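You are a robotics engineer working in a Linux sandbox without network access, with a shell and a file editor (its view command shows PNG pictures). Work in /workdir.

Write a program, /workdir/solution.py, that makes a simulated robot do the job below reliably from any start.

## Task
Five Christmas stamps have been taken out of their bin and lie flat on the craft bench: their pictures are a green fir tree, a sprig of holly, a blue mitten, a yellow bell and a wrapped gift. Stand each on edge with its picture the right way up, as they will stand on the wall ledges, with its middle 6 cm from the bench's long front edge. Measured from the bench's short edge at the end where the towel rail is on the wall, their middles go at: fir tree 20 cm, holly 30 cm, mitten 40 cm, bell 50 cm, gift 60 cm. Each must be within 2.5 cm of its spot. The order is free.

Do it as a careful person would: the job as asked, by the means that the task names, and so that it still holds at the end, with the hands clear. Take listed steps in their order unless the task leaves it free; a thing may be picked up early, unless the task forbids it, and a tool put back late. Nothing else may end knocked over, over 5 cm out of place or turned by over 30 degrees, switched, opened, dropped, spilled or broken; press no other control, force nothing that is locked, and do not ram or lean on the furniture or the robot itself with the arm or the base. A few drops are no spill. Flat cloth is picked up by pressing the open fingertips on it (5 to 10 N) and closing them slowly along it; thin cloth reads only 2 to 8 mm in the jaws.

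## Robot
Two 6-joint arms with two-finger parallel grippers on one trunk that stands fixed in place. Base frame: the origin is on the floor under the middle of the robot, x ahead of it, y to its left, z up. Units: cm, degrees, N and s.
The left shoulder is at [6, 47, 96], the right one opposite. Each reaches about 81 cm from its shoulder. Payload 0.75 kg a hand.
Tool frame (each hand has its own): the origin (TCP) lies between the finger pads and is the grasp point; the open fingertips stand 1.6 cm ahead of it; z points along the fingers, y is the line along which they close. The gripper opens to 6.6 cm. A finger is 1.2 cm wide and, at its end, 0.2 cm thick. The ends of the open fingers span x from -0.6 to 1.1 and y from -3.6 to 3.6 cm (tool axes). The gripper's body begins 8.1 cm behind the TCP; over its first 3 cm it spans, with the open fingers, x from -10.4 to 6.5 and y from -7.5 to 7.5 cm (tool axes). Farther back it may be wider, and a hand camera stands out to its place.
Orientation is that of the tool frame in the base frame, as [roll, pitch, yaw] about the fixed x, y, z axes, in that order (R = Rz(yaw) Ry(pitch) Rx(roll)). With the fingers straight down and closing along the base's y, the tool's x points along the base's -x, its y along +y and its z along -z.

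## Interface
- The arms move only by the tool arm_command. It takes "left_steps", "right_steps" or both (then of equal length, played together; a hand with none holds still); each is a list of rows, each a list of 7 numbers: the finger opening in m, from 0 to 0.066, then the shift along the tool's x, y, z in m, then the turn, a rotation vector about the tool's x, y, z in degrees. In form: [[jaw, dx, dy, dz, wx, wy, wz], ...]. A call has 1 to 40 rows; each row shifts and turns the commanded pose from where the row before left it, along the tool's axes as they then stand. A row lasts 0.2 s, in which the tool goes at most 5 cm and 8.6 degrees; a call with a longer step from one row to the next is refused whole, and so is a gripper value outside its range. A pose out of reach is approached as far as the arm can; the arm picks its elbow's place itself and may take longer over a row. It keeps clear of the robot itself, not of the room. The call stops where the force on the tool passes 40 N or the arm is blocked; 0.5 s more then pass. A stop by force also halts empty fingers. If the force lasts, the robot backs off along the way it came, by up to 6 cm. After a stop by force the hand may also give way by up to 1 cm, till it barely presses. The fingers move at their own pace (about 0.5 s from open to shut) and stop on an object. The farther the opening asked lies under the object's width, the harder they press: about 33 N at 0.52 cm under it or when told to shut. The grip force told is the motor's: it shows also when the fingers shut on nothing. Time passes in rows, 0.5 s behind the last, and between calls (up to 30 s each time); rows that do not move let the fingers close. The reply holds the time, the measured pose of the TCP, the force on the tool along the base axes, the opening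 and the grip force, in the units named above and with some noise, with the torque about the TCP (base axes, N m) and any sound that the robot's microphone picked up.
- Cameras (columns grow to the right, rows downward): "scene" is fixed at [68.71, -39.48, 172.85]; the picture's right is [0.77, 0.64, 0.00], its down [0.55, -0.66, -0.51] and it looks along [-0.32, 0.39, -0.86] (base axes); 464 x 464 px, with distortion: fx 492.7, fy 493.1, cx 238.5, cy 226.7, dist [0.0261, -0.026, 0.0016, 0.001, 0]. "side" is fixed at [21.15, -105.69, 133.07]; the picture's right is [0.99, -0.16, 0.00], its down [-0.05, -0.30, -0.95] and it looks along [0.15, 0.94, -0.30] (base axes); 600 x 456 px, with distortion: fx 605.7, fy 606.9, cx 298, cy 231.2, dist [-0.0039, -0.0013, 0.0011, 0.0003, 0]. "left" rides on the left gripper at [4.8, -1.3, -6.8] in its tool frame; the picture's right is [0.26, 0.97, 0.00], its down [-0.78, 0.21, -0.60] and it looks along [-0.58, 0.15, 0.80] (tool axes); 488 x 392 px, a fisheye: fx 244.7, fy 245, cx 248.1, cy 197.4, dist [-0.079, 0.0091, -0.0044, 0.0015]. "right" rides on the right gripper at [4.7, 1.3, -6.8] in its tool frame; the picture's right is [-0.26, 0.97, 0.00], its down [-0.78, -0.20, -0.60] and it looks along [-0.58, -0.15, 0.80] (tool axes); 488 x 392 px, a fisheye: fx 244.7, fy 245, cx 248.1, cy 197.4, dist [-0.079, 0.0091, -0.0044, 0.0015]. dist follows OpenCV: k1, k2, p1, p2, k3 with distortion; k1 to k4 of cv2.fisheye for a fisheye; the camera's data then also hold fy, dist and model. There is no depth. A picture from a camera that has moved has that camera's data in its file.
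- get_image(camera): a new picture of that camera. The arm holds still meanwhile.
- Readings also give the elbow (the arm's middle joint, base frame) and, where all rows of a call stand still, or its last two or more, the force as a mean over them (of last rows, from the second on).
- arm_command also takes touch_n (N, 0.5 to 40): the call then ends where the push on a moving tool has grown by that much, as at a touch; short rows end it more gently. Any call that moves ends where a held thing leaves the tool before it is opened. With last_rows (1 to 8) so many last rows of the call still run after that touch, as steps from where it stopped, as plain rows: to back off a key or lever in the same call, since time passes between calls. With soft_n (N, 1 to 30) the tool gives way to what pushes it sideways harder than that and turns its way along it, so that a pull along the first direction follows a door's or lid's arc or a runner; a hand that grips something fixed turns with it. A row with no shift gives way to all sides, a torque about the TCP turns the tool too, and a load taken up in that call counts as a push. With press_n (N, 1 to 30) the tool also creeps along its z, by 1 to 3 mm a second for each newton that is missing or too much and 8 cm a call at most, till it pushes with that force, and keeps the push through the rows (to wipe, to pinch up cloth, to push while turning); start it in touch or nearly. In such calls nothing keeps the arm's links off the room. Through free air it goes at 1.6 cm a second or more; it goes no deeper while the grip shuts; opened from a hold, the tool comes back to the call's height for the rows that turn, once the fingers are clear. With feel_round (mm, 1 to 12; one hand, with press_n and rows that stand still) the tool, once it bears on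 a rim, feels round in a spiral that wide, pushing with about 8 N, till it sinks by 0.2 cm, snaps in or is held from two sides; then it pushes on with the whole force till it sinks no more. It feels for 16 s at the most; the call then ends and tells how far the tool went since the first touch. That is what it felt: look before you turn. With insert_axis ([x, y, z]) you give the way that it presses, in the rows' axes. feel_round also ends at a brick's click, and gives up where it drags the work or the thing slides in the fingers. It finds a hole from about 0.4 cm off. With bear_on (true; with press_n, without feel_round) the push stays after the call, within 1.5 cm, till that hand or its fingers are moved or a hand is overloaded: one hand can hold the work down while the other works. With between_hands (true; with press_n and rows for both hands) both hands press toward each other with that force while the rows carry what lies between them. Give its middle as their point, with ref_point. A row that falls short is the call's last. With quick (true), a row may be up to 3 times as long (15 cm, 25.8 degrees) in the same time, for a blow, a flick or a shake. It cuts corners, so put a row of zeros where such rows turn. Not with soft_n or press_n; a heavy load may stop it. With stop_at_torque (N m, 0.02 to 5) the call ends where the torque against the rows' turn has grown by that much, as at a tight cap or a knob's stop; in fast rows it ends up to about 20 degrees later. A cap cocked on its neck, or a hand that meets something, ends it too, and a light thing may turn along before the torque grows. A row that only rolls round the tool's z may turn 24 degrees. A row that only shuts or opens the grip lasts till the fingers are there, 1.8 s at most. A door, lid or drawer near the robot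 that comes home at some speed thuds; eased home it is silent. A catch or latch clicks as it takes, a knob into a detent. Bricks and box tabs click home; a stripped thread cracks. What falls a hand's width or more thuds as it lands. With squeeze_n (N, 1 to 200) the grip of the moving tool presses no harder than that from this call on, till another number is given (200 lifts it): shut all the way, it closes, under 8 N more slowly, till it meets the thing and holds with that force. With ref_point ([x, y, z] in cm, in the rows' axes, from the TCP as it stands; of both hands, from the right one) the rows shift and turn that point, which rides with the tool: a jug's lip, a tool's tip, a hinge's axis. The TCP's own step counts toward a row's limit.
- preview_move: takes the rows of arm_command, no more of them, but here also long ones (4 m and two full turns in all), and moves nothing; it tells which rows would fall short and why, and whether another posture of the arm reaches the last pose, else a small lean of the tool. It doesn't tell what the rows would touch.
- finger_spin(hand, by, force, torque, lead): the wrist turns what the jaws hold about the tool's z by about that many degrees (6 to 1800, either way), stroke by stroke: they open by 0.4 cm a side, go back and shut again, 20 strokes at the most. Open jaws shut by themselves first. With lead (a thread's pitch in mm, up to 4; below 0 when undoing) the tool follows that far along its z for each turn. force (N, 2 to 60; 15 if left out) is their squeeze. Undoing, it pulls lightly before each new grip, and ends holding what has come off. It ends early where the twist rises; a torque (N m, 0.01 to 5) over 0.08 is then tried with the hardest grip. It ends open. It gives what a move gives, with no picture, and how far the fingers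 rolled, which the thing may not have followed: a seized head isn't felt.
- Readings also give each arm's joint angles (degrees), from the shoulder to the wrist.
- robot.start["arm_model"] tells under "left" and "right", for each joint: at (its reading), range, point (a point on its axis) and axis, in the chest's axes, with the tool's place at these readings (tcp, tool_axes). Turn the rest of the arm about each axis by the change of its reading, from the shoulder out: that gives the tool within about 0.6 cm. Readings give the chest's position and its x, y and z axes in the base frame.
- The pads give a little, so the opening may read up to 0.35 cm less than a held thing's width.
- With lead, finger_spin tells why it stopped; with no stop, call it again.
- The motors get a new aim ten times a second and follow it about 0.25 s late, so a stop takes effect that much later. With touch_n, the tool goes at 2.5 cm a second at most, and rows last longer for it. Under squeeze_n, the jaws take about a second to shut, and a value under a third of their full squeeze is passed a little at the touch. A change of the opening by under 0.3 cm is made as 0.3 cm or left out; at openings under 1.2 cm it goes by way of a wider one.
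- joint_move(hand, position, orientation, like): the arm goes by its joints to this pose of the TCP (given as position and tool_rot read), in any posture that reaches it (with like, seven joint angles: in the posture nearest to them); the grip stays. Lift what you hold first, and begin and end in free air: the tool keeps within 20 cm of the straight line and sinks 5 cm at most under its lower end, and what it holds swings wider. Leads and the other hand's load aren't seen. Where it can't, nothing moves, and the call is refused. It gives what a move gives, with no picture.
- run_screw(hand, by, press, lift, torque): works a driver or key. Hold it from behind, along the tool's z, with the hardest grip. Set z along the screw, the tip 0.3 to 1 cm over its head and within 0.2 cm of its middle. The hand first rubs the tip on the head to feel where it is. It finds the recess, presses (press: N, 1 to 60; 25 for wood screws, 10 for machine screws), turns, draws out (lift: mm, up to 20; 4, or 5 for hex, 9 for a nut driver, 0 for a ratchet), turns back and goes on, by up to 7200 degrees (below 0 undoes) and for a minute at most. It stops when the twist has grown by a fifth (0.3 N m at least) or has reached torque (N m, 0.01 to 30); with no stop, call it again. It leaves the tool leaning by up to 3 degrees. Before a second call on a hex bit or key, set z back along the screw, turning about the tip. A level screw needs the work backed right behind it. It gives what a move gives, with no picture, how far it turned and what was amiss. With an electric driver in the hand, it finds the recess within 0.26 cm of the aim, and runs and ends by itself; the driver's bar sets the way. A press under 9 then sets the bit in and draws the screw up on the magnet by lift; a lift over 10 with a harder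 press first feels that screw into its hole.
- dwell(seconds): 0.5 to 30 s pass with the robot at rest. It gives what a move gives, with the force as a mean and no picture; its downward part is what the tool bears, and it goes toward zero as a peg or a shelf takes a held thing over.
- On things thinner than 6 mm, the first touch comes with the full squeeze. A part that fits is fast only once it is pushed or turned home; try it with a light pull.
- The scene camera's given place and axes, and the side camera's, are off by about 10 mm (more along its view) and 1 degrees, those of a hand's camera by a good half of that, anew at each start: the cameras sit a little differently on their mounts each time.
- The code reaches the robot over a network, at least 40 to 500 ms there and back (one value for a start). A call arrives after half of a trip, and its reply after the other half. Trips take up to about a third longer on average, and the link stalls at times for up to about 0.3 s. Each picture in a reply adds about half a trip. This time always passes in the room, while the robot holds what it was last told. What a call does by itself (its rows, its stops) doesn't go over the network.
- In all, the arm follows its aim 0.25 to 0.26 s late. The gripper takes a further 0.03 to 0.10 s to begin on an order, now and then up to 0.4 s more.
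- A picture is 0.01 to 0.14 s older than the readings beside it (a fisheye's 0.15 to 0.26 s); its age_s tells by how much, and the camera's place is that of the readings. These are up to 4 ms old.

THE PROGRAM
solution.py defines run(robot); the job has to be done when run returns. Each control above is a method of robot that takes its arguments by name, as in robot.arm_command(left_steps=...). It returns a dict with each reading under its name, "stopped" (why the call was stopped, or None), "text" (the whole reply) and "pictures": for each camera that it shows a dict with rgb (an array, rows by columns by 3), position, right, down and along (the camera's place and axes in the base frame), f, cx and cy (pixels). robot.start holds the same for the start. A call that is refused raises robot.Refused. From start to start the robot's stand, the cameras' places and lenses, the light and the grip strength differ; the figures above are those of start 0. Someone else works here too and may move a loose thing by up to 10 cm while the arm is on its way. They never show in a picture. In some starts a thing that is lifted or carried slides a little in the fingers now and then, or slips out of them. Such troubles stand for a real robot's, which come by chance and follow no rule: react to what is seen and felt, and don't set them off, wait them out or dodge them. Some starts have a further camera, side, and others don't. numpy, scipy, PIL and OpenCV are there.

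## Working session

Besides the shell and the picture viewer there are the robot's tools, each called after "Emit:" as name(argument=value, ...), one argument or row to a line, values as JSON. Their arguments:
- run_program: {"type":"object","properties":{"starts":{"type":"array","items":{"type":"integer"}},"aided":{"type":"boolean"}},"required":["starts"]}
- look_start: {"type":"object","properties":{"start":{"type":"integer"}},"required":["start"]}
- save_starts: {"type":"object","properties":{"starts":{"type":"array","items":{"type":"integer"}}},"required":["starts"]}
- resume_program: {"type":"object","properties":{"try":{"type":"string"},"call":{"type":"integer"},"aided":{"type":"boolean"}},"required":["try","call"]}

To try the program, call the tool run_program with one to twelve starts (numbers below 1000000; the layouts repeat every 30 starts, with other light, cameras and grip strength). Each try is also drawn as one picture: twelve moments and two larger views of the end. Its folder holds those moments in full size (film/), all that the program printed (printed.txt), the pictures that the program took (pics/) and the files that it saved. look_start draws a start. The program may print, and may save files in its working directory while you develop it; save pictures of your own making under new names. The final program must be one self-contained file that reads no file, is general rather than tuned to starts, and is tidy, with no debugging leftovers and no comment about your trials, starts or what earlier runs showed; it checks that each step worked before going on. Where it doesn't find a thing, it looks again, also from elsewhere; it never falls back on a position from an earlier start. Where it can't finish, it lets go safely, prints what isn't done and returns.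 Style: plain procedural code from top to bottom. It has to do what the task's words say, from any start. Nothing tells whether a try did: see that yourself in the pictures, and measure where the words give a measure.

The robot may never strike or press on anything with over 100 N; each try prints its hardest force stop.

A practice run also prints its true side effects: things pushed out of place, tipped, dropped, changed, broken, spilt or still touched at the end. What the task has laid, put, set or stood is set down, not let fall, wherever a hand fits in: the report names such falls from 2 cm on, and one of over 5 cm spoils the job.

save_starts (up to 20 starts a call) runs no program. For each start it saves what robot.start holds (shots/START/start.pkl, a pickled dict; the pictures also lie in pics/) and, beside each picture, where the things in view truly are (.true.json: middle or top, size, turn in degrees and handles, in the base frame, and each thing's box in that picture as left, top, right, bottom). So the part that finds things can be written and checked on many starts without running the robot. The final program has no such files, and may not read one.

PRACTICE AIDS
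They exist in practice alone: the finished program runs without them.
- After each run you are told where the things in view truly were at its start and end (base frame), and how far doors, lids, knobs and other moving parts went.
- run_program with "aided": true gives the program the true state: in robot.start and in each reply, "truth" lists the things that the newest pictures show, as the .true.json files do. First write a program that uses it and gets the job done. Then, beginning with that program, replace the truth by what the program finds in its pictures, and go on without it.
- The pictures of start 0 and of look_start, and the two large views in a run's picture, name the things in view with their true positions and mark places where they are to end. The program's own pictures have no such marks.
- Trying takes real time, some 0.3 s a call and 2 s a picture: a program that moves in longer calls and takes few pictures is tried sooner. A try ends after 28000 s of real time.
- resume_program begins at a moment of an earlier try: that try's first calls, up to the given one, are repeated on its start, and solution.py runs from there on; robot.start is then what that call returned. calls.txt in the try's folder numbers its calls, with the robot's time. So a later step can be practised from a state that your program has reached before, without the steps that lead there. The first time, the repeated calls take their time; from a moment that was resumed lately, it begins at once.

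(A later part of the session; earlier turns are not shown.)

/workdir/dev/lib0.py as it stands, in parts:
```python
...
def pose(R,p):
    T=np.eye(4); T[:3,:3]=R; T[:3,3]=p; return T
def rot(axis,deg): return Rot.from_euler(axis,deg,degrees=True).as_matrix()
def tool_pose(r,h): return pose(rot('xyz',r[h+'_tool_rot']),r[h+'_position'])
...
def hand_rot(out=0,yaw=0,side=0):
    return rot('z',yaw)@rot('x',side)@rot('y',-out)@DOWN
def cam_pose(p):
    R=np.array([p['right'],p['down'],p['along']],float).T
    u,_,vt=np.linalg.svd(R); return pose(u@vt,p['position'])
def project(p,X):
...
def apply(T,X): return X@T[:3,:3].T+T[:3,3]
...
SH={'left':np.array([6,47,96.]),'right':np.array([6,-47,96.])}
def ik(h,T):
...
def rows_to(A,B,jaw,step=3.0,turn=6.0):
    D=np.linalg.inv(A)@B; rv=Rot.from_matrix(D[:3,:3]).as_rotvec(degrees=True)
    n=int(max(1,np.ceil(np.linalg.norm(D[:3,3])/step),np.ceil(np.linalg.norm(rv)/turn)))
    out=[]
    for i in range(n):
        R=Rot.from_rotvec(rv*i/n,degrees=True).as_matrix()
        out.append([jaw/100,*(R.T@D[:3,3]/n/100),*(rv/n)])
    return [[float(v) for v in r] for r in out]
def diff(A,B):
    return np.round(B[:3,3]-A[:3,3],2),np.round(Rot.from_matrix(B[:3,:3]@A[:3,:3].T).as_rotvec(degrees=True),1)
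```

View /workdir/view/a.png

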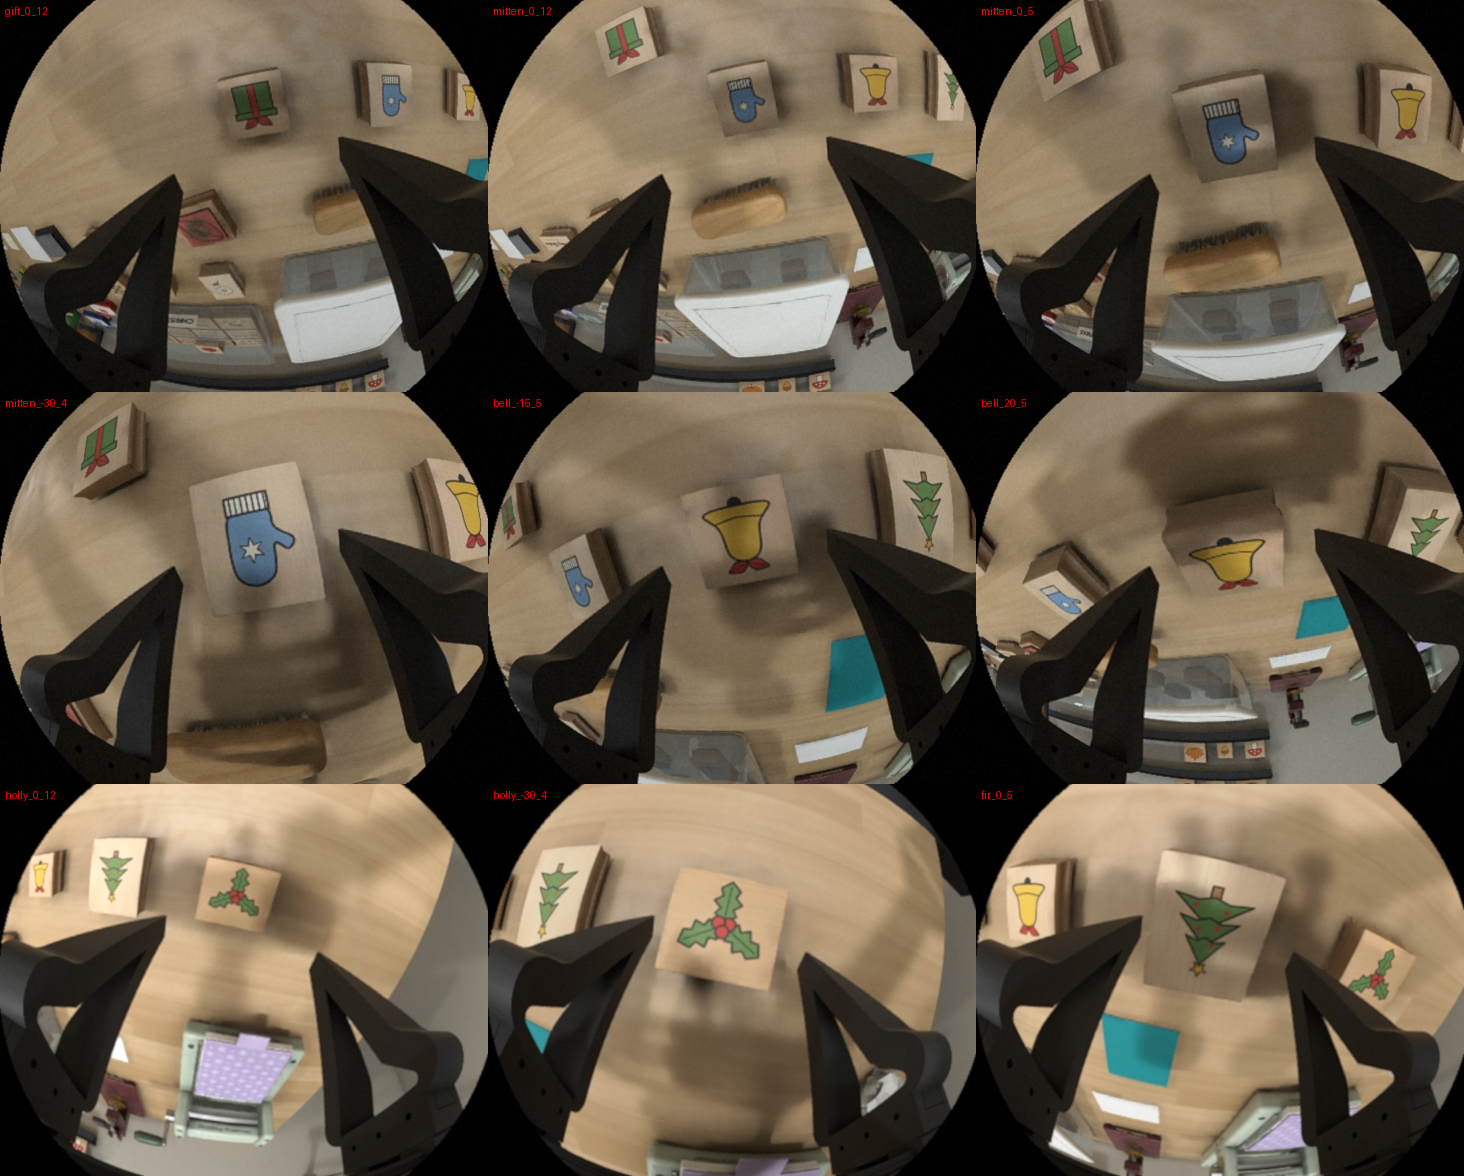

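```bash
cd /workdir && cat > dev/exp2.py <<'E'
def run(robot):
    np.set_printoptions(precision=2,suppress=True)
    r=robot.start; log=[]; moves=[]
    truth={t['name']:t for t in r['truth']}
    cmd={h:tool_pose(r,h) for h in SH}
    rng=np.random.default_rng(1)
    def go(h,T,tag,pic=True):
        rows=rows_to(cmd[h],T,6.6)+[[.066,0,0,0,0,0,0]]
        for i in range(0,len(rows),40):
            r=robot.arm_command(**{h+'_steps':rows[i:i+40]})
        cmd[h]=T
        if r['stopped']: print(tag,r['stopped']); cmd[h]=tool_pose(r,h)
        moves.append((tag,h,T,{k:v for k,v in r.items() if k!='pictures'}))
        if pic:
            r=robot.get_image(camera=h); log.append((tag,h,T,dict(r)))
            truth.update({t['name']:t for t in r['truth']})
        return r
    def jm(h,T):
        r=robot.joint_move(hand=h,position=T[:3,3].tolist(),orientation=Rot.from_matrix(T[:3,:3]).as_euler('xyz',degrees=True).tolist(),like=ik(h,T).tolist()); cmd[h]=T
        moves.append(('jm',h,T,{k:v for k,v in r.items() if k!='pictures'}))
    jm('left',pose(hand_rot(0),[30,35,108]))
    jm('right',pose(hand_rot(0),[30,-30,108]))
    for h,names in (('right',['gift','mitten','bell']),('left',['holly','fir'])):
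        sg=1 if h=='left' else -1
        for n in names:
            c=np.array(truth[n+' stamp']['centre'])
            go(h,pose(hand_rot(20),c+[-12,0,14]),n+'_over')
            c=np.array(truth[n+' stamp']['centre'])
            k=0
            for out,back in ((0,5),(-30,4.5),(-15,4.5),(10,4.5),(20,4.5)):
                R=hand_rot(out); T=pose(R,c-back*R[:,2])
                if ik(h,T) is None or ik(h,T)[3]<35 or k>=3: continue
                go(h,T,f'{n}_{out}_{back}'); k+=1
        c=np.array(truth[names[1]+' stamp']['centre'])
        for out,dx,z in ((30,-14,100),(45,-14,98),(60,-14,97)):
            go(h,pose(hand_rot(out),[c[0]+dx,c[1],z]),f'tilt_{out}')
        T=pose(hand_rot(0),[36,sg*15,100]); go(h,T,'small',False)
        for i in range(24):
            T=T@pose(rot('xyz',rng.normal(0,1,3)),rng.normal(0,.6,3)); go(h,T,'small',False)
        if h=='left':
            c=np.array(truth['holly stamp']['centre'])
            go(h,pose(hand_rot(0),[c[0]-16,c[1]+10,112]),'corner')
            go(h,pose(hand_rot(-20),[c[0]-14,c[1]+5,112]),'corner2')
        go(h,pose(hand_rot(0),[30,sg*35,110]),'park',False)
    for c in('scene','side'):
        if c in robot.start['pictures']: log.append((c,c,None,dict(robot.get_image(camera=c))))
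    pickle.dump((dict(robot.start),log,moves),open('log.pkl','wb'))
E
cat dev/lib0.py dev/exp2.py > solution.py
```

```text
(no output)
```

Emit:
run_program(
  starts=[2,4,6],
  aided=true,
)

```text
start 2: the program ran to its end; ended at 119 s after 110 calls; force stops 0; side effects: none; picture: runs/004_start2/film.png
truly, at the start (base frame, cm): fir stamp middle [44.2, 1.2, 87.2], turned -94.0 degrees; holly stamp middle [45.1, 12.2, 87.2], turned -94.0 degrees; mitten stamp middle [42.7, -20.7, 87.2], turned -94.0 degrees; bell stamp middle [43.3, -9.7, 87.2], turned -94.0 degrees; gift stamp middle [41.6, -31.7, 87.2], turned -94.0 degrees; stamp brush middle [53.2, -24.5, 87.7], turned -86.0 degrees; leaf stamp middle [52.1, -40.4, 87.2], turned -84.0 degrees; button stamp middle [67.0, -29.0, 87.6], turned 4.0 degrees; daisy stamp middle [63.0, -42.2, 87.2], turned -89.0 degrees; greeting stamp middle [52.1, -54.5, 87.2], turned -98.0 degrees; small card middle [57.3, -3.2, 86.1], turned -6.0 degrees; thanks stamp middle [69.1, -20.6, 87.6], turned -1.0 degrees; crumpled paper middle [55.5, 26.4, 87.8], turned -94.0 degrees; star stamp middle [62.3, -52.2, 87.2], turned -106.0 degrees; bin lid middle [76.2, -25.6, 93.2], turned -4.0 degrees; embossing plate middle [65.8, 15.7, 90.3], turned to -1.0 degrees (shut -1.0, open 98.0)
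truly, at the end (base frame, cm): fir stamp middle [43.0, 1.7, 87.2], turned -81.0 degrees; holly stamp middle [44.8, 11.5, 87.2], turned -85.0 degrees; mitten stamp middle [42.7, -20.7, 87.2], turned -94.0 degrees; bell stamp middle [43.2, -9.8, 87.2], turned -93.0 degrees; gift stamp middle [41.6, -31.7, 87.2], turned -94.0 degrees; leaf stamp middle [52.1, -40.4, 87.2], turned -84.0 degrees; stamp brush middle [53.2, -24.5, 87.7], turned -86.0 degrees; crumpled paper middle [55.5, 26.4, 87.8], turned -94.0 degrees; greeting stamp middle [52.1, -54.5, 87.2], turned -98.0 degrees; daisy stamp middle [63.0, -42.2, 87.2], turned -89.0 degrees; star stamp middle [62.3, -52.2, 87.2], turned -106.0 degrees; button stamp middle [67.0, -29.0, 87.6], turned 4.0 degrees; embossing plate middle [65.8, 15.7, 90.3], turned to -1.0 degrees (shut -1.0, open 98.0)
truly, parts that move: embossing plate turns from -1 (shut) to 98 (open) degrees: -1 at the start, -1 to -1 on the way, -1 at the end; press bed slides from 0 (shut) to 200 (open) mm: 0 at the start, 0 to 0 on the way, 0 at the end; top paper cabinet drawer slides from 0 (shut) to 605 (open) mm: 0 at the start, 0 to 0 on the way, 0 at the end; second paper cabinet drawer slides from 0 (shut) to 605 (open) mm: 0 at the start, 0 to 0 on the way, 0 at the end; press roller turns from 0 (shut) to 360 (open) degrees: 0 at the start, 0 to 0 on the way, 0 at the end; press crank turns from 0 (shut) to 1440 (open) degrees: 0 at the start, 0 to 0 on the way, 0 at the end

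start 4: the program ran to its end; ended at 129 s after 106 calls; force stops 0; side effects: none; picture: runs/004_start4/film.png
truly, at the start (base frame, cm): fir stamp middle [43.0, 14.6, 87.2], turned -86.0 degrees; craft bench top [66.4, -55.8, 86.0], turned -86.0 degrees; holly stamp middle [42.2, 25.6, 87.2], turned -86.0 degrees; mitten stamp middle [44.8, -7.3, 87.2], turned -86.0 degrees; bell stamp middle [43.7, 3.6, 87.2], turned -86.0 degrees; gift stamp middle [45.3, -18.3, 87.2], turned -86.0 degrees; stamp brush middle [55.8, -9.5, 87.7], turned -78.0 degrees; small card middle [56.6, 12.2, 86.1], turned 2.0 degrees; crumpled paper middle [50.4, 41.1, 87.8], turned -86.0 degrees; embossing plate middle [62.2, 32.2, 90.3], turned to -1.0 degrees (shut -1.0, open 98.0); press bed middle [63.0, 32.2, 89.5], slid to 0.0 (shut 0.0, open 20.0); leaf stamp middle [57.0, -25.4, 87.2], turned -76.0 degrees; top paper cabinet drawer middle [56.1, 26.2, 75.6], slid to 0.0 (shut 0.0, open 60.5); press crank middle [74.3, 23.1, 96.6], turned to 0.0 degrees (shut 0.0, open 1440.0); small card middle [70.2, 11.2, 86.1], turned -83.0 degrees; button stamp middle [70.0, -11.9, 87.6], turned 12.0 degrees
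truly, at the end (base frame, cm): fir stamp middle [42.2, 14.8, 87.2], turned -92.0 degrees; craft bench top [66.4, -55.8, 86.0], turned -86.0 degrees; holly stamp middle [35.0, 29.8, 87.2], turned -87.0 degrees; mitten stamp middle [44.8, -7.3, 87.2], turned -86.0 degrees; bell stamp middle [43.7, 3.6, 87.2], turned -86.0 degrees; gift stamp middle [45.3, -18.3, 87.2], turned -86.0 degrees; crumpled paper middle [50.4, 41.1, 87.8], turned -86.0 degrees; leaf stamp middle [57.0, -25.4, 87.2], turned -76.0 degrees; greeting stamp middle [59.1, -39.3, 87.2], turned -90.0 degrees; embossing plate middle [62.2, 32.2, 90.3], turned to -1.0 degrees (shut -1.0, open 98.0); press bed middle [63.0, 32.2, 89.5], slid to 0.0 (shut 0.0, open 20.0); stamp brush middle [55.8, -9.5, 87.7], turned -78.0 degrees; small card middle [56.6, 12.2, 86.1], turned 2.0 degrees; top paper cabinet drawer middle [56.1, 26.2, 75.6], slid to 0.0 (shut 0.0, open 60.5); star stamp middle [68.8, -35.5, 87.2], turned -98.0 degrees; daisy stamp middle [68.0, -25.6, 87.2], turned -81.0 degrees
truly, parts that move: embossing plate turns from -1 (shut) to 98 (open) degrees: -1 at the start, -1 to -1 on the way, -1 at the end; press bed slides from 0 (shut) to 200 (open) mm: 0 at the start, 0 to 0 on the way, 0 at the end; top paper cabinet drawer slides from 0 (shut) to 605 (open) mm: 0 at the start, 0 to 0 on the way, 0 at the end; press crank turns from 0 (shut) to 1440 (open) degrees: 0 at the start, 0 to 0 on the way, 0 at the end; press roller turns from 0 (shut) to 360 (open) degrees: 0 at the start, 0 to 0 on the way, 0 at the end

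start 6: the program ran to its end; ended at 109 s after 106 calls; force stops 0; side effects: none; picture: runs/004_start6/film.png
truly, at the start (base frame, cm): fir stamp middle [44.6, -2.9, 87.2], turned -92.0 degrees; holly stamp middle [45.0, 8.1, 87.2], turned -92.0 degrees; mitten stamp middle [44.1, -24.9, 87.2], turned -92.0 degrees; bell stamp middle [44.2, -13.9, 87.2], turned -92.0 degrees; gift stamp middle [43.5, -35.9, 87.2], turned -92.0 degrees; stamp brush middle [54.8, -28.2, 87.7], turned -84.0 degrees; small card middle [57.9, -6.8, 86.1], turned -4.0 degrees; crumpled paper middle [54.7, 22.7, 87.8], turned -92.0 degrees; leaf stamp middle [54.4, -44.2, 87.2], turned -82.0 degrees; embossing plate middle [65.6, 12.5, 90.3], turned to -1.0 degrees (shut -1.0, open 98.0); press bed middle [66.4, 12.5, 89.5], slid to 0.0 (shut 0.0, open 20.0); top paper cabinet drawer middle [58.9, 7.2, 75.6], slid to 0.0 (shut 0.0, open 60.5)
truly, at the end (base frame, cm): fir stamp middle [44.6, -2.9, 87.2], turned -92.0 degrees; holly stamp middle [54.8, 8.8, 87.2], turned -93.0 degrees; mitten stamp middle [44.1, -24.9, 87.2], turned -92.0 degrees; bell stamp middle [44.2, -13.9, 87.2], turned -92.0 degrees; gift stamp middle [43.5, -35.9, 87.2], turned -92.0 degrees; stamp brush middle [54.8, -28.2, 87.7], turned -84.0 degrees; leaf stamp middle [54.4, -44.2, 87.2], turned -82.0 degrees; crumpled paper middle [54.7, 22.7, 87.8], turned -92.0 degrees; daisy stamp middle [65.4, -45.5, 87.2], turned -87.0 degrees; button stamp middle [68.7, -32.1, 87.6], turned 6.0 degrees
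truly, parts that move: embossing plate turns from -1 (shut) to 98 (open) degrees: -1 at the start, -1 to -1 on the way, -1 at the end; press bed slides from 0 (shut) to 200 (open) mm: 0 at the start, 0 to 0 on the way, 0 at the end; top paper cabinet drawer slides from 0 (shut) to 605 (open) mm: 0 at the start, 0 to 0 on the way, 0 at the end; second paper cabinet drawer slides from 0 (shut) to 605 (open) mm: 0 at the start, 0 to 0 on the way, 0 at the end; press roller turns from 0 (shut) to 360 (open) degrees: 0 at the start, 0 to 0 on the way, 0 at the end; press crank turns from 0 (shut) to 1440 (open) degrees: 0 at the start, 0 to 0 on the way, 0 at the end
```

```bash
cd /workdir && cat > dev/fric.py <<'E'
import sys; sys.path.insert(0,'/workdir/dev')
from lib0 import *
np.set_printoptions(precision=2,suppress=True,linewidth=200)
for s in (2,4,6):
    st,log,moves=pickle.load(open(f'runs/004_start{s}/log.pkl','rb'))
    if s==4: print([t for t in st['truth'] if 'bench' in t['name']])
    for h in ('right','left'):
        M=[m for m in moves if m[1]==h]
        qc=np.array([ik(h,m[2]) for m in M])[:,[0,1,3,4,5,6]]; qm=np.array([m[3][h+'_joint angles'] for m in M])[:,[0,1,3,4,5,6]]
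        e=qc-qm; dq=np.diff(qm,axis=0)
        small=np.array([m[0]=='small' for m in M])[1:]
        print(s,h)
        for nm,sel in (('big',~small),('small',small)):
            print('  ',nm,' | '.join('%+.2f~%.2f %+.2f~%.2f'%(e[1:][sel&(dq[:,j]>.25),j].mean(),e[1:][sel&(dq[:,j]>.25),j].std(),e[1:][sel&(dq[:,j]<-.25),j].mean(),e[1:][sel&(dq[:,j]<-.25),j].std()) for j in range(6)))
        if s==2 and h=='right':
            for i in range(len(M)-16,len(M)-1): print(M[i][0],qc[i]-qc[i-1],qm[i]-qm[i-1],e[i])
E
python3 dev/fric.py; python3 - <<'E'
import pickle
from PIL import Image, ImageDraw
st,log,mv=pickle.load(open('/workdir/runs/004_start6/log.pkl','rb'))
print([l[0] for l in log])
sel=[l for l in log if l[0].startswith(('tilt','corner','bell_over'))]
im=Image.new('RGB',(488*3,392*3))
for i,l in enumerate(sel[:9]):
    p=Image.fromarray(l[3]['pictures'][l[1]]['rgb']); ImageDraw.Draw(p).text((5,5),l[0],fill=(255,0,0))
    im.paste(p,((i%3)*488,(i//3)*392))
im.save('/workdir/view/a.png')
E
```

```text
2 right
   big +0.14~0.09 -0.19~0.10 | -0.18~0.15 -1.80~0.78 | +0.13~0.25 -0.95~0.22 | +0.20~0.09 -0.30~0.18 | +0.35~0.19 -0.27~0.25 | +0.29~0.21 -0.15~0.15
   small +0.10~0.06 -0.15~0.04 | -0.19~0.11 -2.18~0.12 | +0.14~0.18 -0.84~0.15 | +0.14~0.09 -0.15~0.09 | +0.21~0.13 -0.30~0.17 | +0.22~0.14 -0.07~0.16
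small [-0.01 -1.16  1.41 -1.42 -0.25  1.21] [ 0.   0.   0.2 -1.   0.1  0.9] [-0.15 -1.55  0.33 -0.26 -0.18  0.4 ]
small [-0.63  1.04 -2.17  0.23  1.32 -1.71] [-0.7  0.  -1.1  0.   1.  -1.2] [-0.08 -0.51 -0.74 -0.03  0.14 -0.11]
small [ 0.61  1.31 -2.32  0.38  1.72 -1.14] [ 0.4  1.1 -2.4  0.4  1.8 -1.1] [ 0.13 -0.3  -0.66 -0.05  0.05 -0.15]
small [-0.12 -1.36  0.35  1.13  0.91 -0.06] [0.  0.  0.  0.9 0.7 0. ] [ 0.01 -1.66 -0.31  0.18  0.26 -0.21]
small [-0.63 -2.05  1.66 -0.22 -0.01  0.17] [-0.4 -1.5  1.4  0.   0.  -0.1] [-0.23 -2.2  -0.04 -0.04  0.25  0.06]
small [ 0.28  1.24 -1.3  -0.11  1.17 -0.36] [ 0.   0.  -0.4 -0.2  1.1 -0.4] [ 0.05 -0.96 -0.94  0.04  0.33  0.1 ]
small [ 0.64  1.5  -4.81 -0.42  4.15  0.48] [ 0.6  0.8 -4.9 -0.3  4.2  0.5] [ 0.09 -0.26 -0.86 -0.08  0.27  0.08]
small [-0.22 -0.87  2.27  0.12 -1.49 -1.62] [ 0.   0.   1.2  0.1 -1.  -1.5] [-0.14 -1.13  0.21 -0.05 -0.21 -0.03]
small [-0.5  -0.96 -0.34  0.6   1.65  0.66] [-0.5  0.   0.1  0.4  1.3  0.5] [-0.13 -2.09 -0.23  0.14  0.14  0.13]
small [ 0.56  0.62  0.1  -1.29  0.5  -0.05] [ 0.4  0.   0.  -1.   0.3  0. ] [ 0.03 -1.47 -0.12 -0.15  0.33  0.08]
small [-0.31 -1.25  2.55 -0.01 -1.27 -0.97] [-0.1 -0.4  2.   0.  -0.4 -0.5] [-0.18 -2.32  0.42 -0.16 -0.54 -0.39]
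small [ 2.77  1.74 -3.46 -2.17  1.89  0.3 ] [ 2.5  0.  -2.2 -2.2  1.1  0. ] [ 0.09 -0.58 -0.84 -0.13  0.25 -0.09]
small [-1.11 -0.19  0.77  1.31 -1.12 -1.94] [-0.9  0.  -0.1  1.  -0.7 -1.8] [-0.12 -0.77  0.03  0.18 -0.18 -0.23]
small [-0.82  0.38 -1.71  0.5   1.21 -1.08] [-0.8  0.1 -1.   0.6  1.  -1.5] [-0.14 -0.49 -0.68  0.08  0.03  0.18]
small [ 1.13 -1.93  2.83 -0.8  -1.65  0.11] [ 0.8 -0.2  2.  -0.5 -1.4  0.2] [ 0.19 -2.22  0.15 -0.22 -0.22  0.1 ]
2 left
   big +0.22~0.13 -0.17~0.05 | -0.25~0.32 -1.76~0.79 | +0.07~0.12 -0.92~0.36 | +0.12~0.13 -0.37~0.26 | +0.27~0.28 -0.25~0.11 | +0.28~0.20 -0.11~0.13
   small +0.17~0.09 -0.15~0.08 | -0.11~0.04 -1.97~0.63 | -0.03~0.10 -0.94~0.12 | -0.07~0.04 -0.17~0.08 | +0.33~0.17 -0.17~0.18 | +0.17~0.19 -0.01~0.05
[{'name': 'craft bench', 'top': [66.4, -55.8, 86.0], 'size': [204.0, 68.0], 'yaw': -86.0}]
4 right
   big +0.22~0.11 -0.22~0.05 | -0.07~0.17 -2.30~0.41 | +0.20~0.32 -1.01~0.25 | +0.14~0.12 -0.51~0.12 | +0.16~0.21 -0.34~0.32 | +0.35~0.21 -0.23~0.15
   small +0.15~0.10 -0.21~0.11 | -0.15~0.12 -1.81~0.81 | +0.29~0.20 -0.76~0.20 | +0.11~0.11 -0.31~0.11 | +0.14~0.15 -0.36~0.23 | +0.17~0.16 -0.12~0.21
4 left
   big +0.13~0.10 -0.12~0.13 | -0.12~0.14 -1.96~0.48 | +0.17~0.17 -0.62~0.36 | +0.18~0.17 -0.37~0.16 | +0.25~0.12 -0.30~0.25 | +0.21~0.16 +0.04~0.11
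   small +0.19~0.07 -0.12~0.13 | -0.18~0.06 -2.29~0.13 | +0.14~0.20 -0.68~0.08 | -0.04~0.06 -0.24~0.11 | +0.07~0.15 -0.42~0.25 | +0.31~0.13 +0.08~0.17
6 right
   big +0.15~0.08 -0.19~0.15 | -0.19~0.13 -1.70~0.60 | +0.18~0.11 -0.93~0.13 | +0.24~0.11 -0.26~0.16 | +0.27~0.15 -0.28~0.19 | +0.29~0.22 -0.17~0.15
   small +0.18~0.07 -0.17~0.04 | -0.09~0.10 -2.19~0.02 | +0.16~0.24 -1.02~0.19 | +0.15~0.08 -0.20~0.15 | +0.29~0.17 -0.36~0.24 | +0.19~0.13 -0.13~0.17
['gift_over', 'gift_0_5', 'gift_-30_4.5', 'gift_-15_4.5', 'mitten_over', 'mitten_0_5', 'mitten_-30_4.5', 'mitten_-15_4.5', 'bell_over', 'bell_0_5', 'bell_-15_4.5', 'bell_10_4.5', 'tilt_30', 'tilt_45', 'tilt_60', 'holly_over', 'holly_0_5', 'holly_10_4.5', 'holly_20_4.5', 'fir_over', 'tilt_30', 'tilt_45', 'tilt_60', 'corner', 'corner2', 'scene', 'side']Traceback (most recent call last):
  File "/workdir/dev/fric.py", line 9, in <module>
    qc=np.array([ik(h,m[2]) for m in M])[:,[0,1,3,4,5,6]]; qm=np.array([m[3][h+'_joint angles'] for m in M])[:,[0,1,3,4,5,6]]
       ~~~~~~~~^^^^^^^^^^^^^^^^^^^^^^^^^
ValueError: setting an array element with a sequence. The requested array has an inhomogeneous shape after 1 dimensions. The detected shape was (37,) + inhomogeneous part.
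```

View /workdir/view/a.png

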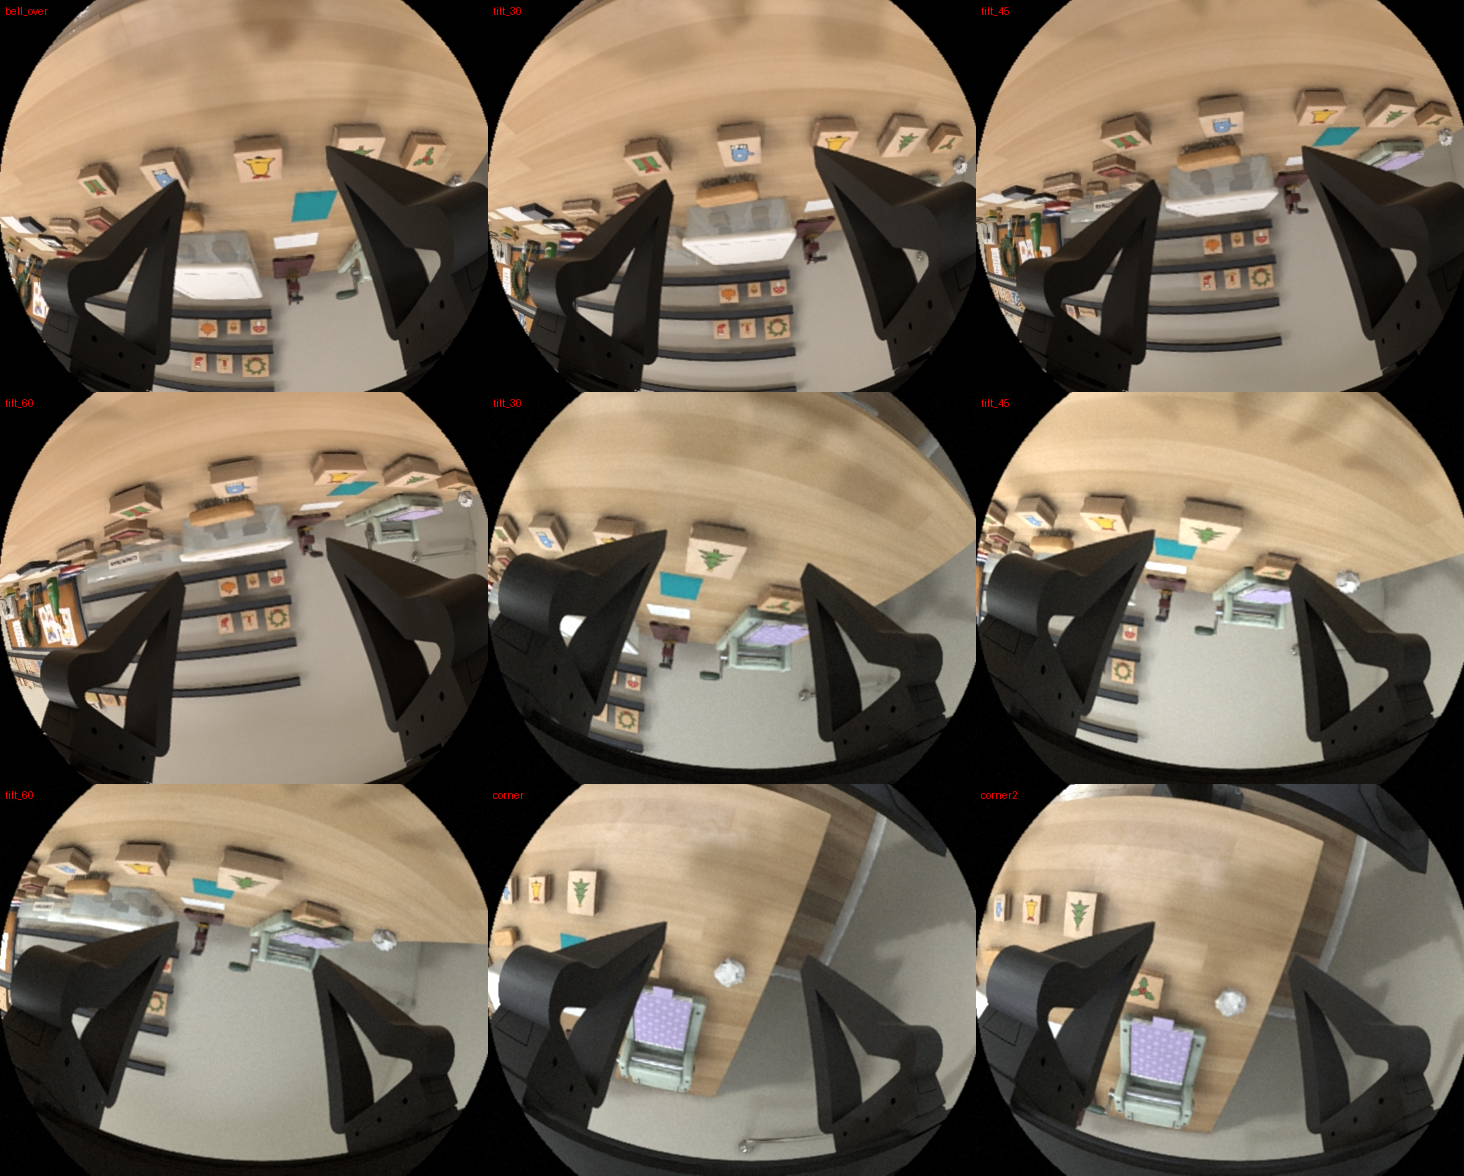

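```bash
cd /workdir && cat > dev/tmpl1.py <<'E'
import sys; sys.path.insert(0,'/workdir/dev')
from lib0 import *
from scipy.optimize import least_squares
from scipy.ndimage import map_coordinates, gaussian_filter
np.set_printoptions(precision=2,suppress=True,linewidth=200)
SIZE={'fir':(5.6,7.2),'holly':(5.8,5.4),'mitten':(4.4,5.4),'bell':(4.8,5.0),'gift':(4.6,4.8)}
# stamp frame: x right in picture, y up in picture, z out of the picture; origin at the block's middle
def stamp_true(t):
    return pose(rot('z',t['yaw']),t['centre'])
def delta(x): return pose(Rot.from_rotvec(x[3:6],degrees=True).as_matrix(),x[:3])
def grid(n,res=0.025,m=0.6):
    w,h=SIZE[n]; xs=np.arange(-w/2-m+res/2,w/2+m,res); ys=np.arange(h/2+m-res/2,-h/2-m,-res)
    X,Y=np.meshgrid(xs,ys); return np.stack([X,Y,np.full_like(X,1.2)],-1)
def rect(p,Tcs,G):
    uv=project(p,apply(Tcs,G)).astype(np.float32)
    return cv2.remap(p['rgb'],uv[...,0],uv[...,1],cv2.INTER_CUBIC)
if __name__=='__main__':
    st,log=pickle.load(open('runs/003_start1/log.pkl','rb')); L={l[0]:l for l in log}
    lab={'mitten':('mitten_-30_4',(0,392),[(189,483),(297,463),(327,599),(215,617)]),
    'bell':('bell_-15_5',(488,392),[(681,490),(784,473),(798,568),(703,591)]),
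    'holly':('holly_-30_4',(488,784),[(678,867),(788,884),(771,992),(654,967)]),
    'fir':('fir_0_5',(976,784),[(1160,849),(1286,875),(1240,1001),(1145,988)]),
    'gift':('gift_0_12',(0,0),[(219,78),(281,68),(289,130),(230,139)])}
    out={}; ims=[]
    for n,(tag,off,c) in lab.items():
        l=L[tag]; p=l[3]['pictures'][l[1]]; w,h=SIZE[n]
        t=[t for t in l[3]['truth'] if t['name']==n+' stamp'][0]
        T0=np.linalg.inv(cam_pose(p))@stamp_true(t)
        P=np.array([[w/2,-h/2,1.2],[-w/2,-h/2,1.2],[-w/2,h/2,1.2],[w/2,h/2,1.2]]); c=np.array(c)-off
        s=least_squares(lambda x:(project(p,apply(T0@delta(x),P))-c).ravel(),np.zeros(6))
        print(n,s.x,np.abs(s.fun).max())
        out[n]=rect(p,T0@delta(s.x),grid(n)); ims.append(cv2.copyMakeBorder(out[n],0,340-out[n].shape[0],0,0,0))
    pickle.dump(out,open('dev/t0.pkl','wb')); cv2.imwrite('view/a.png',np.hstack(ims)[...,::-1])
E
python3 dev/tmpl1.py
```

```text
mitten [-0.44  0.21  0.29 -2.26 -3.78 -1.15] 1.4893419493216697
bell [ -0.3   -0.12   0.51  -3.67 -12.32  -3.04] 1.51315430096696
holly [ 0.62 -0.23 -0.84  3.87 10.14  2.49] 1.0588909274696618
fir [ 0.9   0.12 -0.7   1.69 -5.    2.17] 2.6526909638822076
gift [-0.67 -0.11 -0.4   7.47 -6.03 -4.79] 0.9466123282757621
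```

View /workdir/view/a.png

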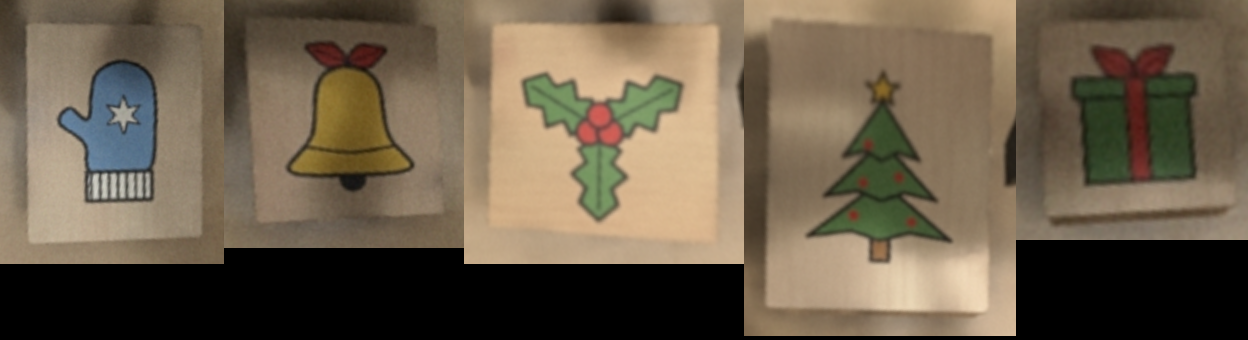

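```bash
cd /workdir && cat > dev/tmpl2.py <<'E'
import sys; sys.path.insert(0,'/workdir/dev')
from tmpl1 import *
import glob
RES=0.025; M=0.6
_rays={}
def rays(p):
    key=(p['model'],p['f'],p['rgb'].shape,p['cx'])
    if key not in _rays:
        H,W=p['rgb'].shape[:2]; uv=np.stack(np.meshgrid(np.arange(W),np.arange(H)),-1).astype(float)
        x=(uv[...,0]-p['cx'])/p['f']; y=(uv[...,1]-p['cy'])/p['fy']
        if p['model']=='fisheye':
            t=np.linspace(0,1.5,3000); d=p['dist']; td=t*(1+t**2*(d[0]+t**2*(d[1]+t**2*(d[2]+t**2*d[3]))))
            r=np.hypot(x,y)+1e-9; th=np.interp(r,td,t); D=np.stack([x/r*np.sin(th),y/r*np.sin(th),np.cos(th)],-1)
        else:
            K=np.array([[p['f'],0,p['cx']],[0,p['fy'],p['cy']],[0,0,1]]); n=cv2.undistortPoints(uv.reshape(-1,1,2),K,np.array(p['dist'],float)).reshape(H,W,2)
            D=np.dstack([n,np.ones((H,W))]); D/=np.linalg.norm(D,axis=-1,keepdims=True)
        _rays[key]=D
    return _rays[key]
def free_mask(p):
    g=cv2.GaussianBlur(p['rgb'],(0,0),1.).max(-1); dark=(g<0.45*np.percentile(g,70)).astype(np.uint8)
    dark=cv2.morphologyEx(dark,cv2.MORPH_OPEN,np.ones((7,7),np.uint8))
    n,lab,stt,_=cv2.connectedComponentsWithStats(dark); big=np.isin(lab,[i for i in range(1,n) if stt[i,4]>3000]).astype(np.uint8)
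    return cv2.dilate(big,np.ones((15,15),np.uint8))==0
def terms(p,Tcs,n,tex,sig,free):
    w,h=SIZE[n]; C=np.array([[a*w/2,b*h/2,1.2] for a in(-1,0,1) for b in(-1,0,1)]); Xc=apply(Tcs,C)
    if (Xc[:,2]<1).any(): return None
    uv=project(p,Xc); H,W=free.shape
    x0,y0=np.maximum(np.floor(uv.min(0)).astype(int)-4,0); x1,y1=np.minimum(np.ceil(uv.max(0)).astype(int)+5,[W,H])
    if x1-x0<12 or y1-y0<12: return None
    Ti=np.linalg.inv(Tcs); D=rays(p)[y0:y1,x0:x1]@Ti[:3,:3].T; o=Ti[:3,3]
    P=o+D*((1.2-o[2])/np.minimum(D[...,2],-1e-3))[...,None]
    px=np.linalg.norm(Tcs[:3,3])/p['f']
    u=((P[...,0]+w/2+M)/RES-.5).astype(np.float32); v=((h/2+M-P[...,1])/RES-.5).astype(np.float32)
    R=cv2.remap(cv2.GaussianBlur(tex,(0,0),max(.3,.5*px/RES)),u,v,cv2.INTER_LINEAR,borderMode=cv2.BORDER_REPLICATE)
    m=((np.abs(P[...,0])<w/2-.15-sig*px)&(np.abs(P[...,1])<h/2-.15-sig*px)&free[y0:y1,x0:x1]).astype(np.float32)
    if m.sum()<150 or m.sum()<.6*((np.abs(P[...,0])<w/2-.15-sig*px)&(np.abs(P[...,1])<h/2-.15-sig*px)).sum(): return None
    I=np.log(cv2.GaussianBlur(p['rgb'][y0:y1,x0:x1].astype(np.float32),(0,0),sig)+12); R=np.log(cv2.GaussianBlur(R,(0,0),sig)+12)
    s=max(3*sig,.35/px); mm=cv2.GaussianBlur(m,(0,0),s)+1e-4
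    hp=lambda A:(A-cv2.GaussianBlur(A*m[...,None],(0,0),s)/mm[...,None])[m>0]
    gy,gx=np.gradient(R,axis=(0,1)); base=project(p,apply(Tcs,P))
    return hp,I,R,gx,gy,P,base,m
def align(p,Tcw,stamps,TEX,free,sigs=(5,5,5,3,3,3,2,2,1.2,1.2,1,1)):
    # camera pose from several stamps of known place
    for sig in sigs:
        A=[];b=[];sc={}
        for n,Tws in stamps.items():
            t=terms(p,Tcw@Tws,n,TEX[n],sig,free)
            if t is None: continue
            hp,I,R,gx,gy,P,base,m=t; J=[]
            for k in range(6):
                f=(project(p,apply(delta(np.eye(6)[k]*.01)@Tcw@Tws,P))-base)/.01
                J.append(-hp(gx*f[...,:1]+gy*f[...,1:]).ravel())
            i,r=hp(I),hp(R); g=(i*r).sum(0)/(r*r).sum(0); sc[n]=(i*r).sum()/np.sqrt((i*i).sum()*(r*r).sum())
            g=np.clip(g,.6,1.5); A.append(np.array(J).T); b.append((i/g-r).ravel())
        if not A: return None,{}
        A=np.vstack(A); b=np.concatenate(b); reg=np.diag([1,1,1,.1,.1,.1])*(.5 if sig>2 else .01)
        x=np.linalg.solve(A.T@A+reg,A.T@b); Tcw=delta(x)@Tcw
    return Tcw,sc
def truth_stamps(r):
    return {t['name'].split()[0]:stamp_true(t) for t in r['truth'] if t['name'].split()[0] in SIZE and t['tilt']==90}
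def load():
    out=[]
    for f in ['runs/003_start1/log.pkl']+sorted(glob.glob('runs/004_start*/log.pkl')):
        d=pickle.load(open(f,'rb'))
        y0=truth_stamps(d[0]); row=y0['holly'][:3,3]-y0['gift'][:3,3]
        for l in d[1]:
            if l[1] in('left','right'):
                S=truth_stamps(l[3])
                out.append((f.split('/')[1],l[0],l[1],l[3],S))
    return out
if __name__=='__main__':
    TEX={n:v.astype(np.float32) for n,v in pickle.load(open('dev/t0.pkl','rb')).items()}
    data=load(); poses={}
    for it in range(4):
        acc={n:[] for n in SIZE}
        for k,(run,tag,h,r,S) in enumerate(data):
            p=r['pictures'][h]; free=free_mask(p); T0=np.linalg.inv(cam_pose(p))
            T,sc=align(p,poses.get(k,T0),S,TEX,free,*([(2,1.2,1.2,1,1)] if k in poses else []))
            if T is None or not sc or min(sc.values())<.7: 
                if it==3: print('bad',run,tag,sc)
                continue
            poses[k]=T
            for n in sc:
                Tcs=T@S[n]; d=np.linalg.norm(Tcs[:3,3]); c=-Tcs[:3,2]@Tcs[:3,3]/d
                if len(sc)>=2 and d<17 and c>.65:
                    G=grid(n); uv=project(p,apply(Tcs,G)).astype(np.float32)
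                    acc[n].append((np.log(rect(p,Tcs,G).astype(np.float32)+12),cv2.remap(free.astype(np.float32),uv[...,0],uv[...,1],cv2.INTER_LINEAR)*(10*c/d)**3+1e-6))
        for n in SIZE:
            L=np.array([a[0]-a[0][40:-40,40:-40].mean((0,1)) for a in acc[n]]); W=np.array([a[1] for a in acc[n]])[...,None]
            mean=np.mean([a[0][40:-40,40:-40].mean((0,1)) for a in acc[n]],0)
            TEX[n]=(np.exp((L*W).sum(0)/W.sum(0)+mean)-12).astype(np.float32)
        print(it,len(poses),{n:len(a) for n,a in acc.items()})
    pickle.dump((TEX,poses),open('dev/t1.pkl','wb'))
    cv2.imwrite('view/a.png',np.hstack([cv2.copyMakeBorder(np.clip(TEX[n]*1.3,0,255).astype(np.uint8),0,340-TEX[n].shape[0],0,0,0) for n in SIZE])[...,::-1])
E
time python3 dev/tmpl2.py
```

```text
0 39 {'fir': 5, 'holly': 6, 'mitten': 13, 'bell': 6, 'gift': 12}
1 55 {'fir': 9, 'holly': 6, 'mitten': 16, 'bell': 13, 'gift': 13}
2 56 {'fir': 9, 'holly': 6, 'mitten': 16, 'bell': 13, 'gift': 13}
bad 003_start1 park {}
bad 003_start1 gift_0_5 {'mitten': np.float32(0.8783069), 'gift': np.float32(0.11750072)}
bad 003_start1 gift_-30_10 {'mitten': np.float32(0.0746201), 'bell': np.float32(-0.028843852), 'gift': np.float32(0.4714076)}
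bad 003_start1 gift_-30_4 {'mitten': np.float32(0.3197911), 'gift': np.float32(0.30289075)}
bad 003_start1 fir_0_5 {'fir': np.float32(0.749097), 'holly': np.float32(-0.035417117), 'bell': np.float32(0.6839181)}
bad 003_start1 park {}
bad 004_start2 mitten_0_5 {'mitten': np.float32(0.90748894), 'bell': np.float32(0.9868767), 'gift': np.float32(0.48012578)}
bad 004_start2 bell_over {'holly': np.float32(0.04897104), 'mitten': np.float32(0.07061327), 'bell': np.float32(0.6323057)}
bad 004_start2 bell_0_5 {'fir': np.float32(0.8651517), 'bell': np.float32(0.9159592), 'gift': np.float32(0.58260393)}
bad 004_start2 tilt_45 {'fir': np.float32(-0.06574463), 'holly': np.float32(0.029382128), 'mitten': np.float32(0.073029675), 'bell': np.float32(0.28864717), 'gift': np.float32(0.2602737)}
bad 004_start2 tilt_60 {'fir': np.float32(0.2499544), 'holly': np.float32(0.07883036), 'mitten': np.float32(0.1142553), 'bell': np.float32(0.020360263), 'gift': np.float32(0.3471555)}
bad 004_start2 tilt_30 {'fir': np.float32(0.93983084), 'holly': np.float32(0.25113168), 'mitten': np.float32(0.48492867)}
bad 004_start2 tilt_45 {'fir': np.float32(0.18920614), 'mitten': np.float32(0.013788146), 'bell': np.float32(0.1490402)}
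bad 004_start2 tilt_60 {'fir': np.float32(0.2603055), 'holly': np.float32(0.20966166), 'bell': np.float32(0.33367947)}
bad 004_start2 corner {}
bad 004_start4 mitten_10_4.5 {'mitten': np.float32(0.30821165)}
bad 004_start4 mitten_20_4.5 {'mitten': np.float32(0.24143572)}
bad 004_start4 bell_over {'fir': np.float32(0.1105094), 'holly': np.float32(0.081322566), 'bell': np.float32(0.42331138)}
bad 004_start4 tilt_30 {'fir': np.float32(0.70321864), 'holly': np.float32(0.652506), 'mitten': np.float32(0.1792084)}
bad 004_start4 tilt_45 {'fir': np.float32(0.34182918), 'mitten': np.float32(-0.15486932), 'bell': np.float32(-0.023250502), 'gift': np.float32(0.44621992)}
bad 004_start4 tilt_60 {'mitten': np.float32(0.4270338), 'bell': np.float32(-0.07934402), 'gift': np.float32(0.58752906)}
bad 004_start4 holly_over {'holly': np.float32(0.18304493), 'mitten': np.float32(0.1160273)}
bad 004_start4 holly_0_5 {'holly': np.float32(0.23602276)}
bad 004_start4 holly_-30_4.5 {'holly': np.float32(0.61673003), 'bell': np.float32(0.3930416)}
bad 004_start4 holly_-15_4.5 {'fir': np.float32(-0.032059494), 'holly': np.float32(0.61979955), 'bell': np.float32(-0.09252427)}
bad 004_start4 fir_over {'fir': np.float32(0.6414078), 'holly': np.float32(0.18877956), 'mitten': np.float32(-0.054903068), 'gift': np.float32(-0.022308402)}
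bad 004_start4 fir_-15_4.5 {'fir': np.float32(0.30678737), 'holly': np.float32(0.14314583)}
bad 004_start4 fir_10_4.5 {'fir': np.float32(0.30962795)}
bad 004_start4 tilt_30 {'fir': np.float32(0.021751888), 'holly': np.float32(-0.08689181)}
bad 004_start4 tilt_45 {'fir': np.float32(0.09904402), 'holly': np.float32(0.08474577), 'mitten': np.float32(-0.1479512), 'bell': np.float32(-0.010220512)}
bad 004_start4 tilt_60 {'fir': np.float32(0.07335708), 'holly': np.float32(0.36365774), 'bell': np.float32(0.44210967)}
bad 004_start4 corner {}
bad 004_start4 corner2 {'holly': np.float32(0.27085164)}
bad 004_start6 gift_over {'fir': np.float32(0.29131618), 'bell': np.float32(0.045933414), 'gift': np.float32(0.8158398)}
bad 004_start6 mitten_over {'fir': np.float32(0.115216985), 'holly': np.float32(-0.04093633), 'mitten': np.float32(0.6793681), 'bell': np.float32(0.14004685)}
bad 004_start6 mitten_0_5 {'mitten': np.float32(0.6319944), 'bell': np.float32(0.112395085), 'gift': np.float32(0.26766393)}
bad 004_start6 mitten_-30_4.5 {'mitten': np.float32(0.7023682), 'bell': np.float32(0.07285901), 'gift': np.float32(0.33199674)}
bad 004_start6 mitten_-15_4.5 {'mitten': np.float32(0.65762573), 'bell': np.float32(0.0902414), 'gift': np.float32(0.32270333)}
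bad 004_start6 bell_over {'holly': np.float32(0.2957818), 'bell': np.float32(0.6645777), 'gift': np.float32(0.51503783)}
bad 004_start6 tilt_30 {'fir': np.float32(0.17084317), 'holly': np.float32(-0.031355377), 'mitten': np.float32(0.032428715), 'bell': np.float32(0.028071271), 'gift': np.float32(0.59121406)}
bad 004_start6 tilt_45 {'fir': np.float32(0.22714138), 'mitten': np.float32(0.3087429), 'bell': np.float32(0.10823665), 'gift': np.float32(0.28163746)}
bad 004_start6 tilt_60 {'fir': np.float32(0.21799943), 'mitten': np.float32(0.32288757), 'bell': np.float32(0.102269396), 'gift': np.float32(0.3995905)}
bad 004_start6 holly_0_5 {'holly': np.float32(0.042400047)}
bad 004_start6 holly_10_4.5 {}
bad 004_start6 holly_20_4.5 {}
bad 004_start6 fir_over {'fir': np.float32(0.6296617), 'holly': np.float32(0.421839), 'mitten': np.float32(0.02536937), 'gift': np.float32(0.516717)}
bad 004_start6 tilt_30 {'fir': np.float32(0.6080566), 'holly': np.float32(0.54878205), 'mitten': np.float32(0.6941284)}
bad 004_start6 tilt_45 {'fir': np.float32(0.9357136), 'holly': np.float32(0.90059984), 'mitten': np.float32(0.68941414), 'bell': np.float32(0.9405535)}
bad 004_start6 tilt_60 {'fir': np.float32(0.78403336), 'holly': np.float32(0.34771496), 'mitten': np.float32(0.5280396), 'bell': np.float32(0.85253614)}
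3 56 {'fir': 9, 'holly': 6, 'mitten': 16, 'bell': 13, 'gift': 13}
real	1m40.632s
user	1m33.654s
sys	0m1.192s
```

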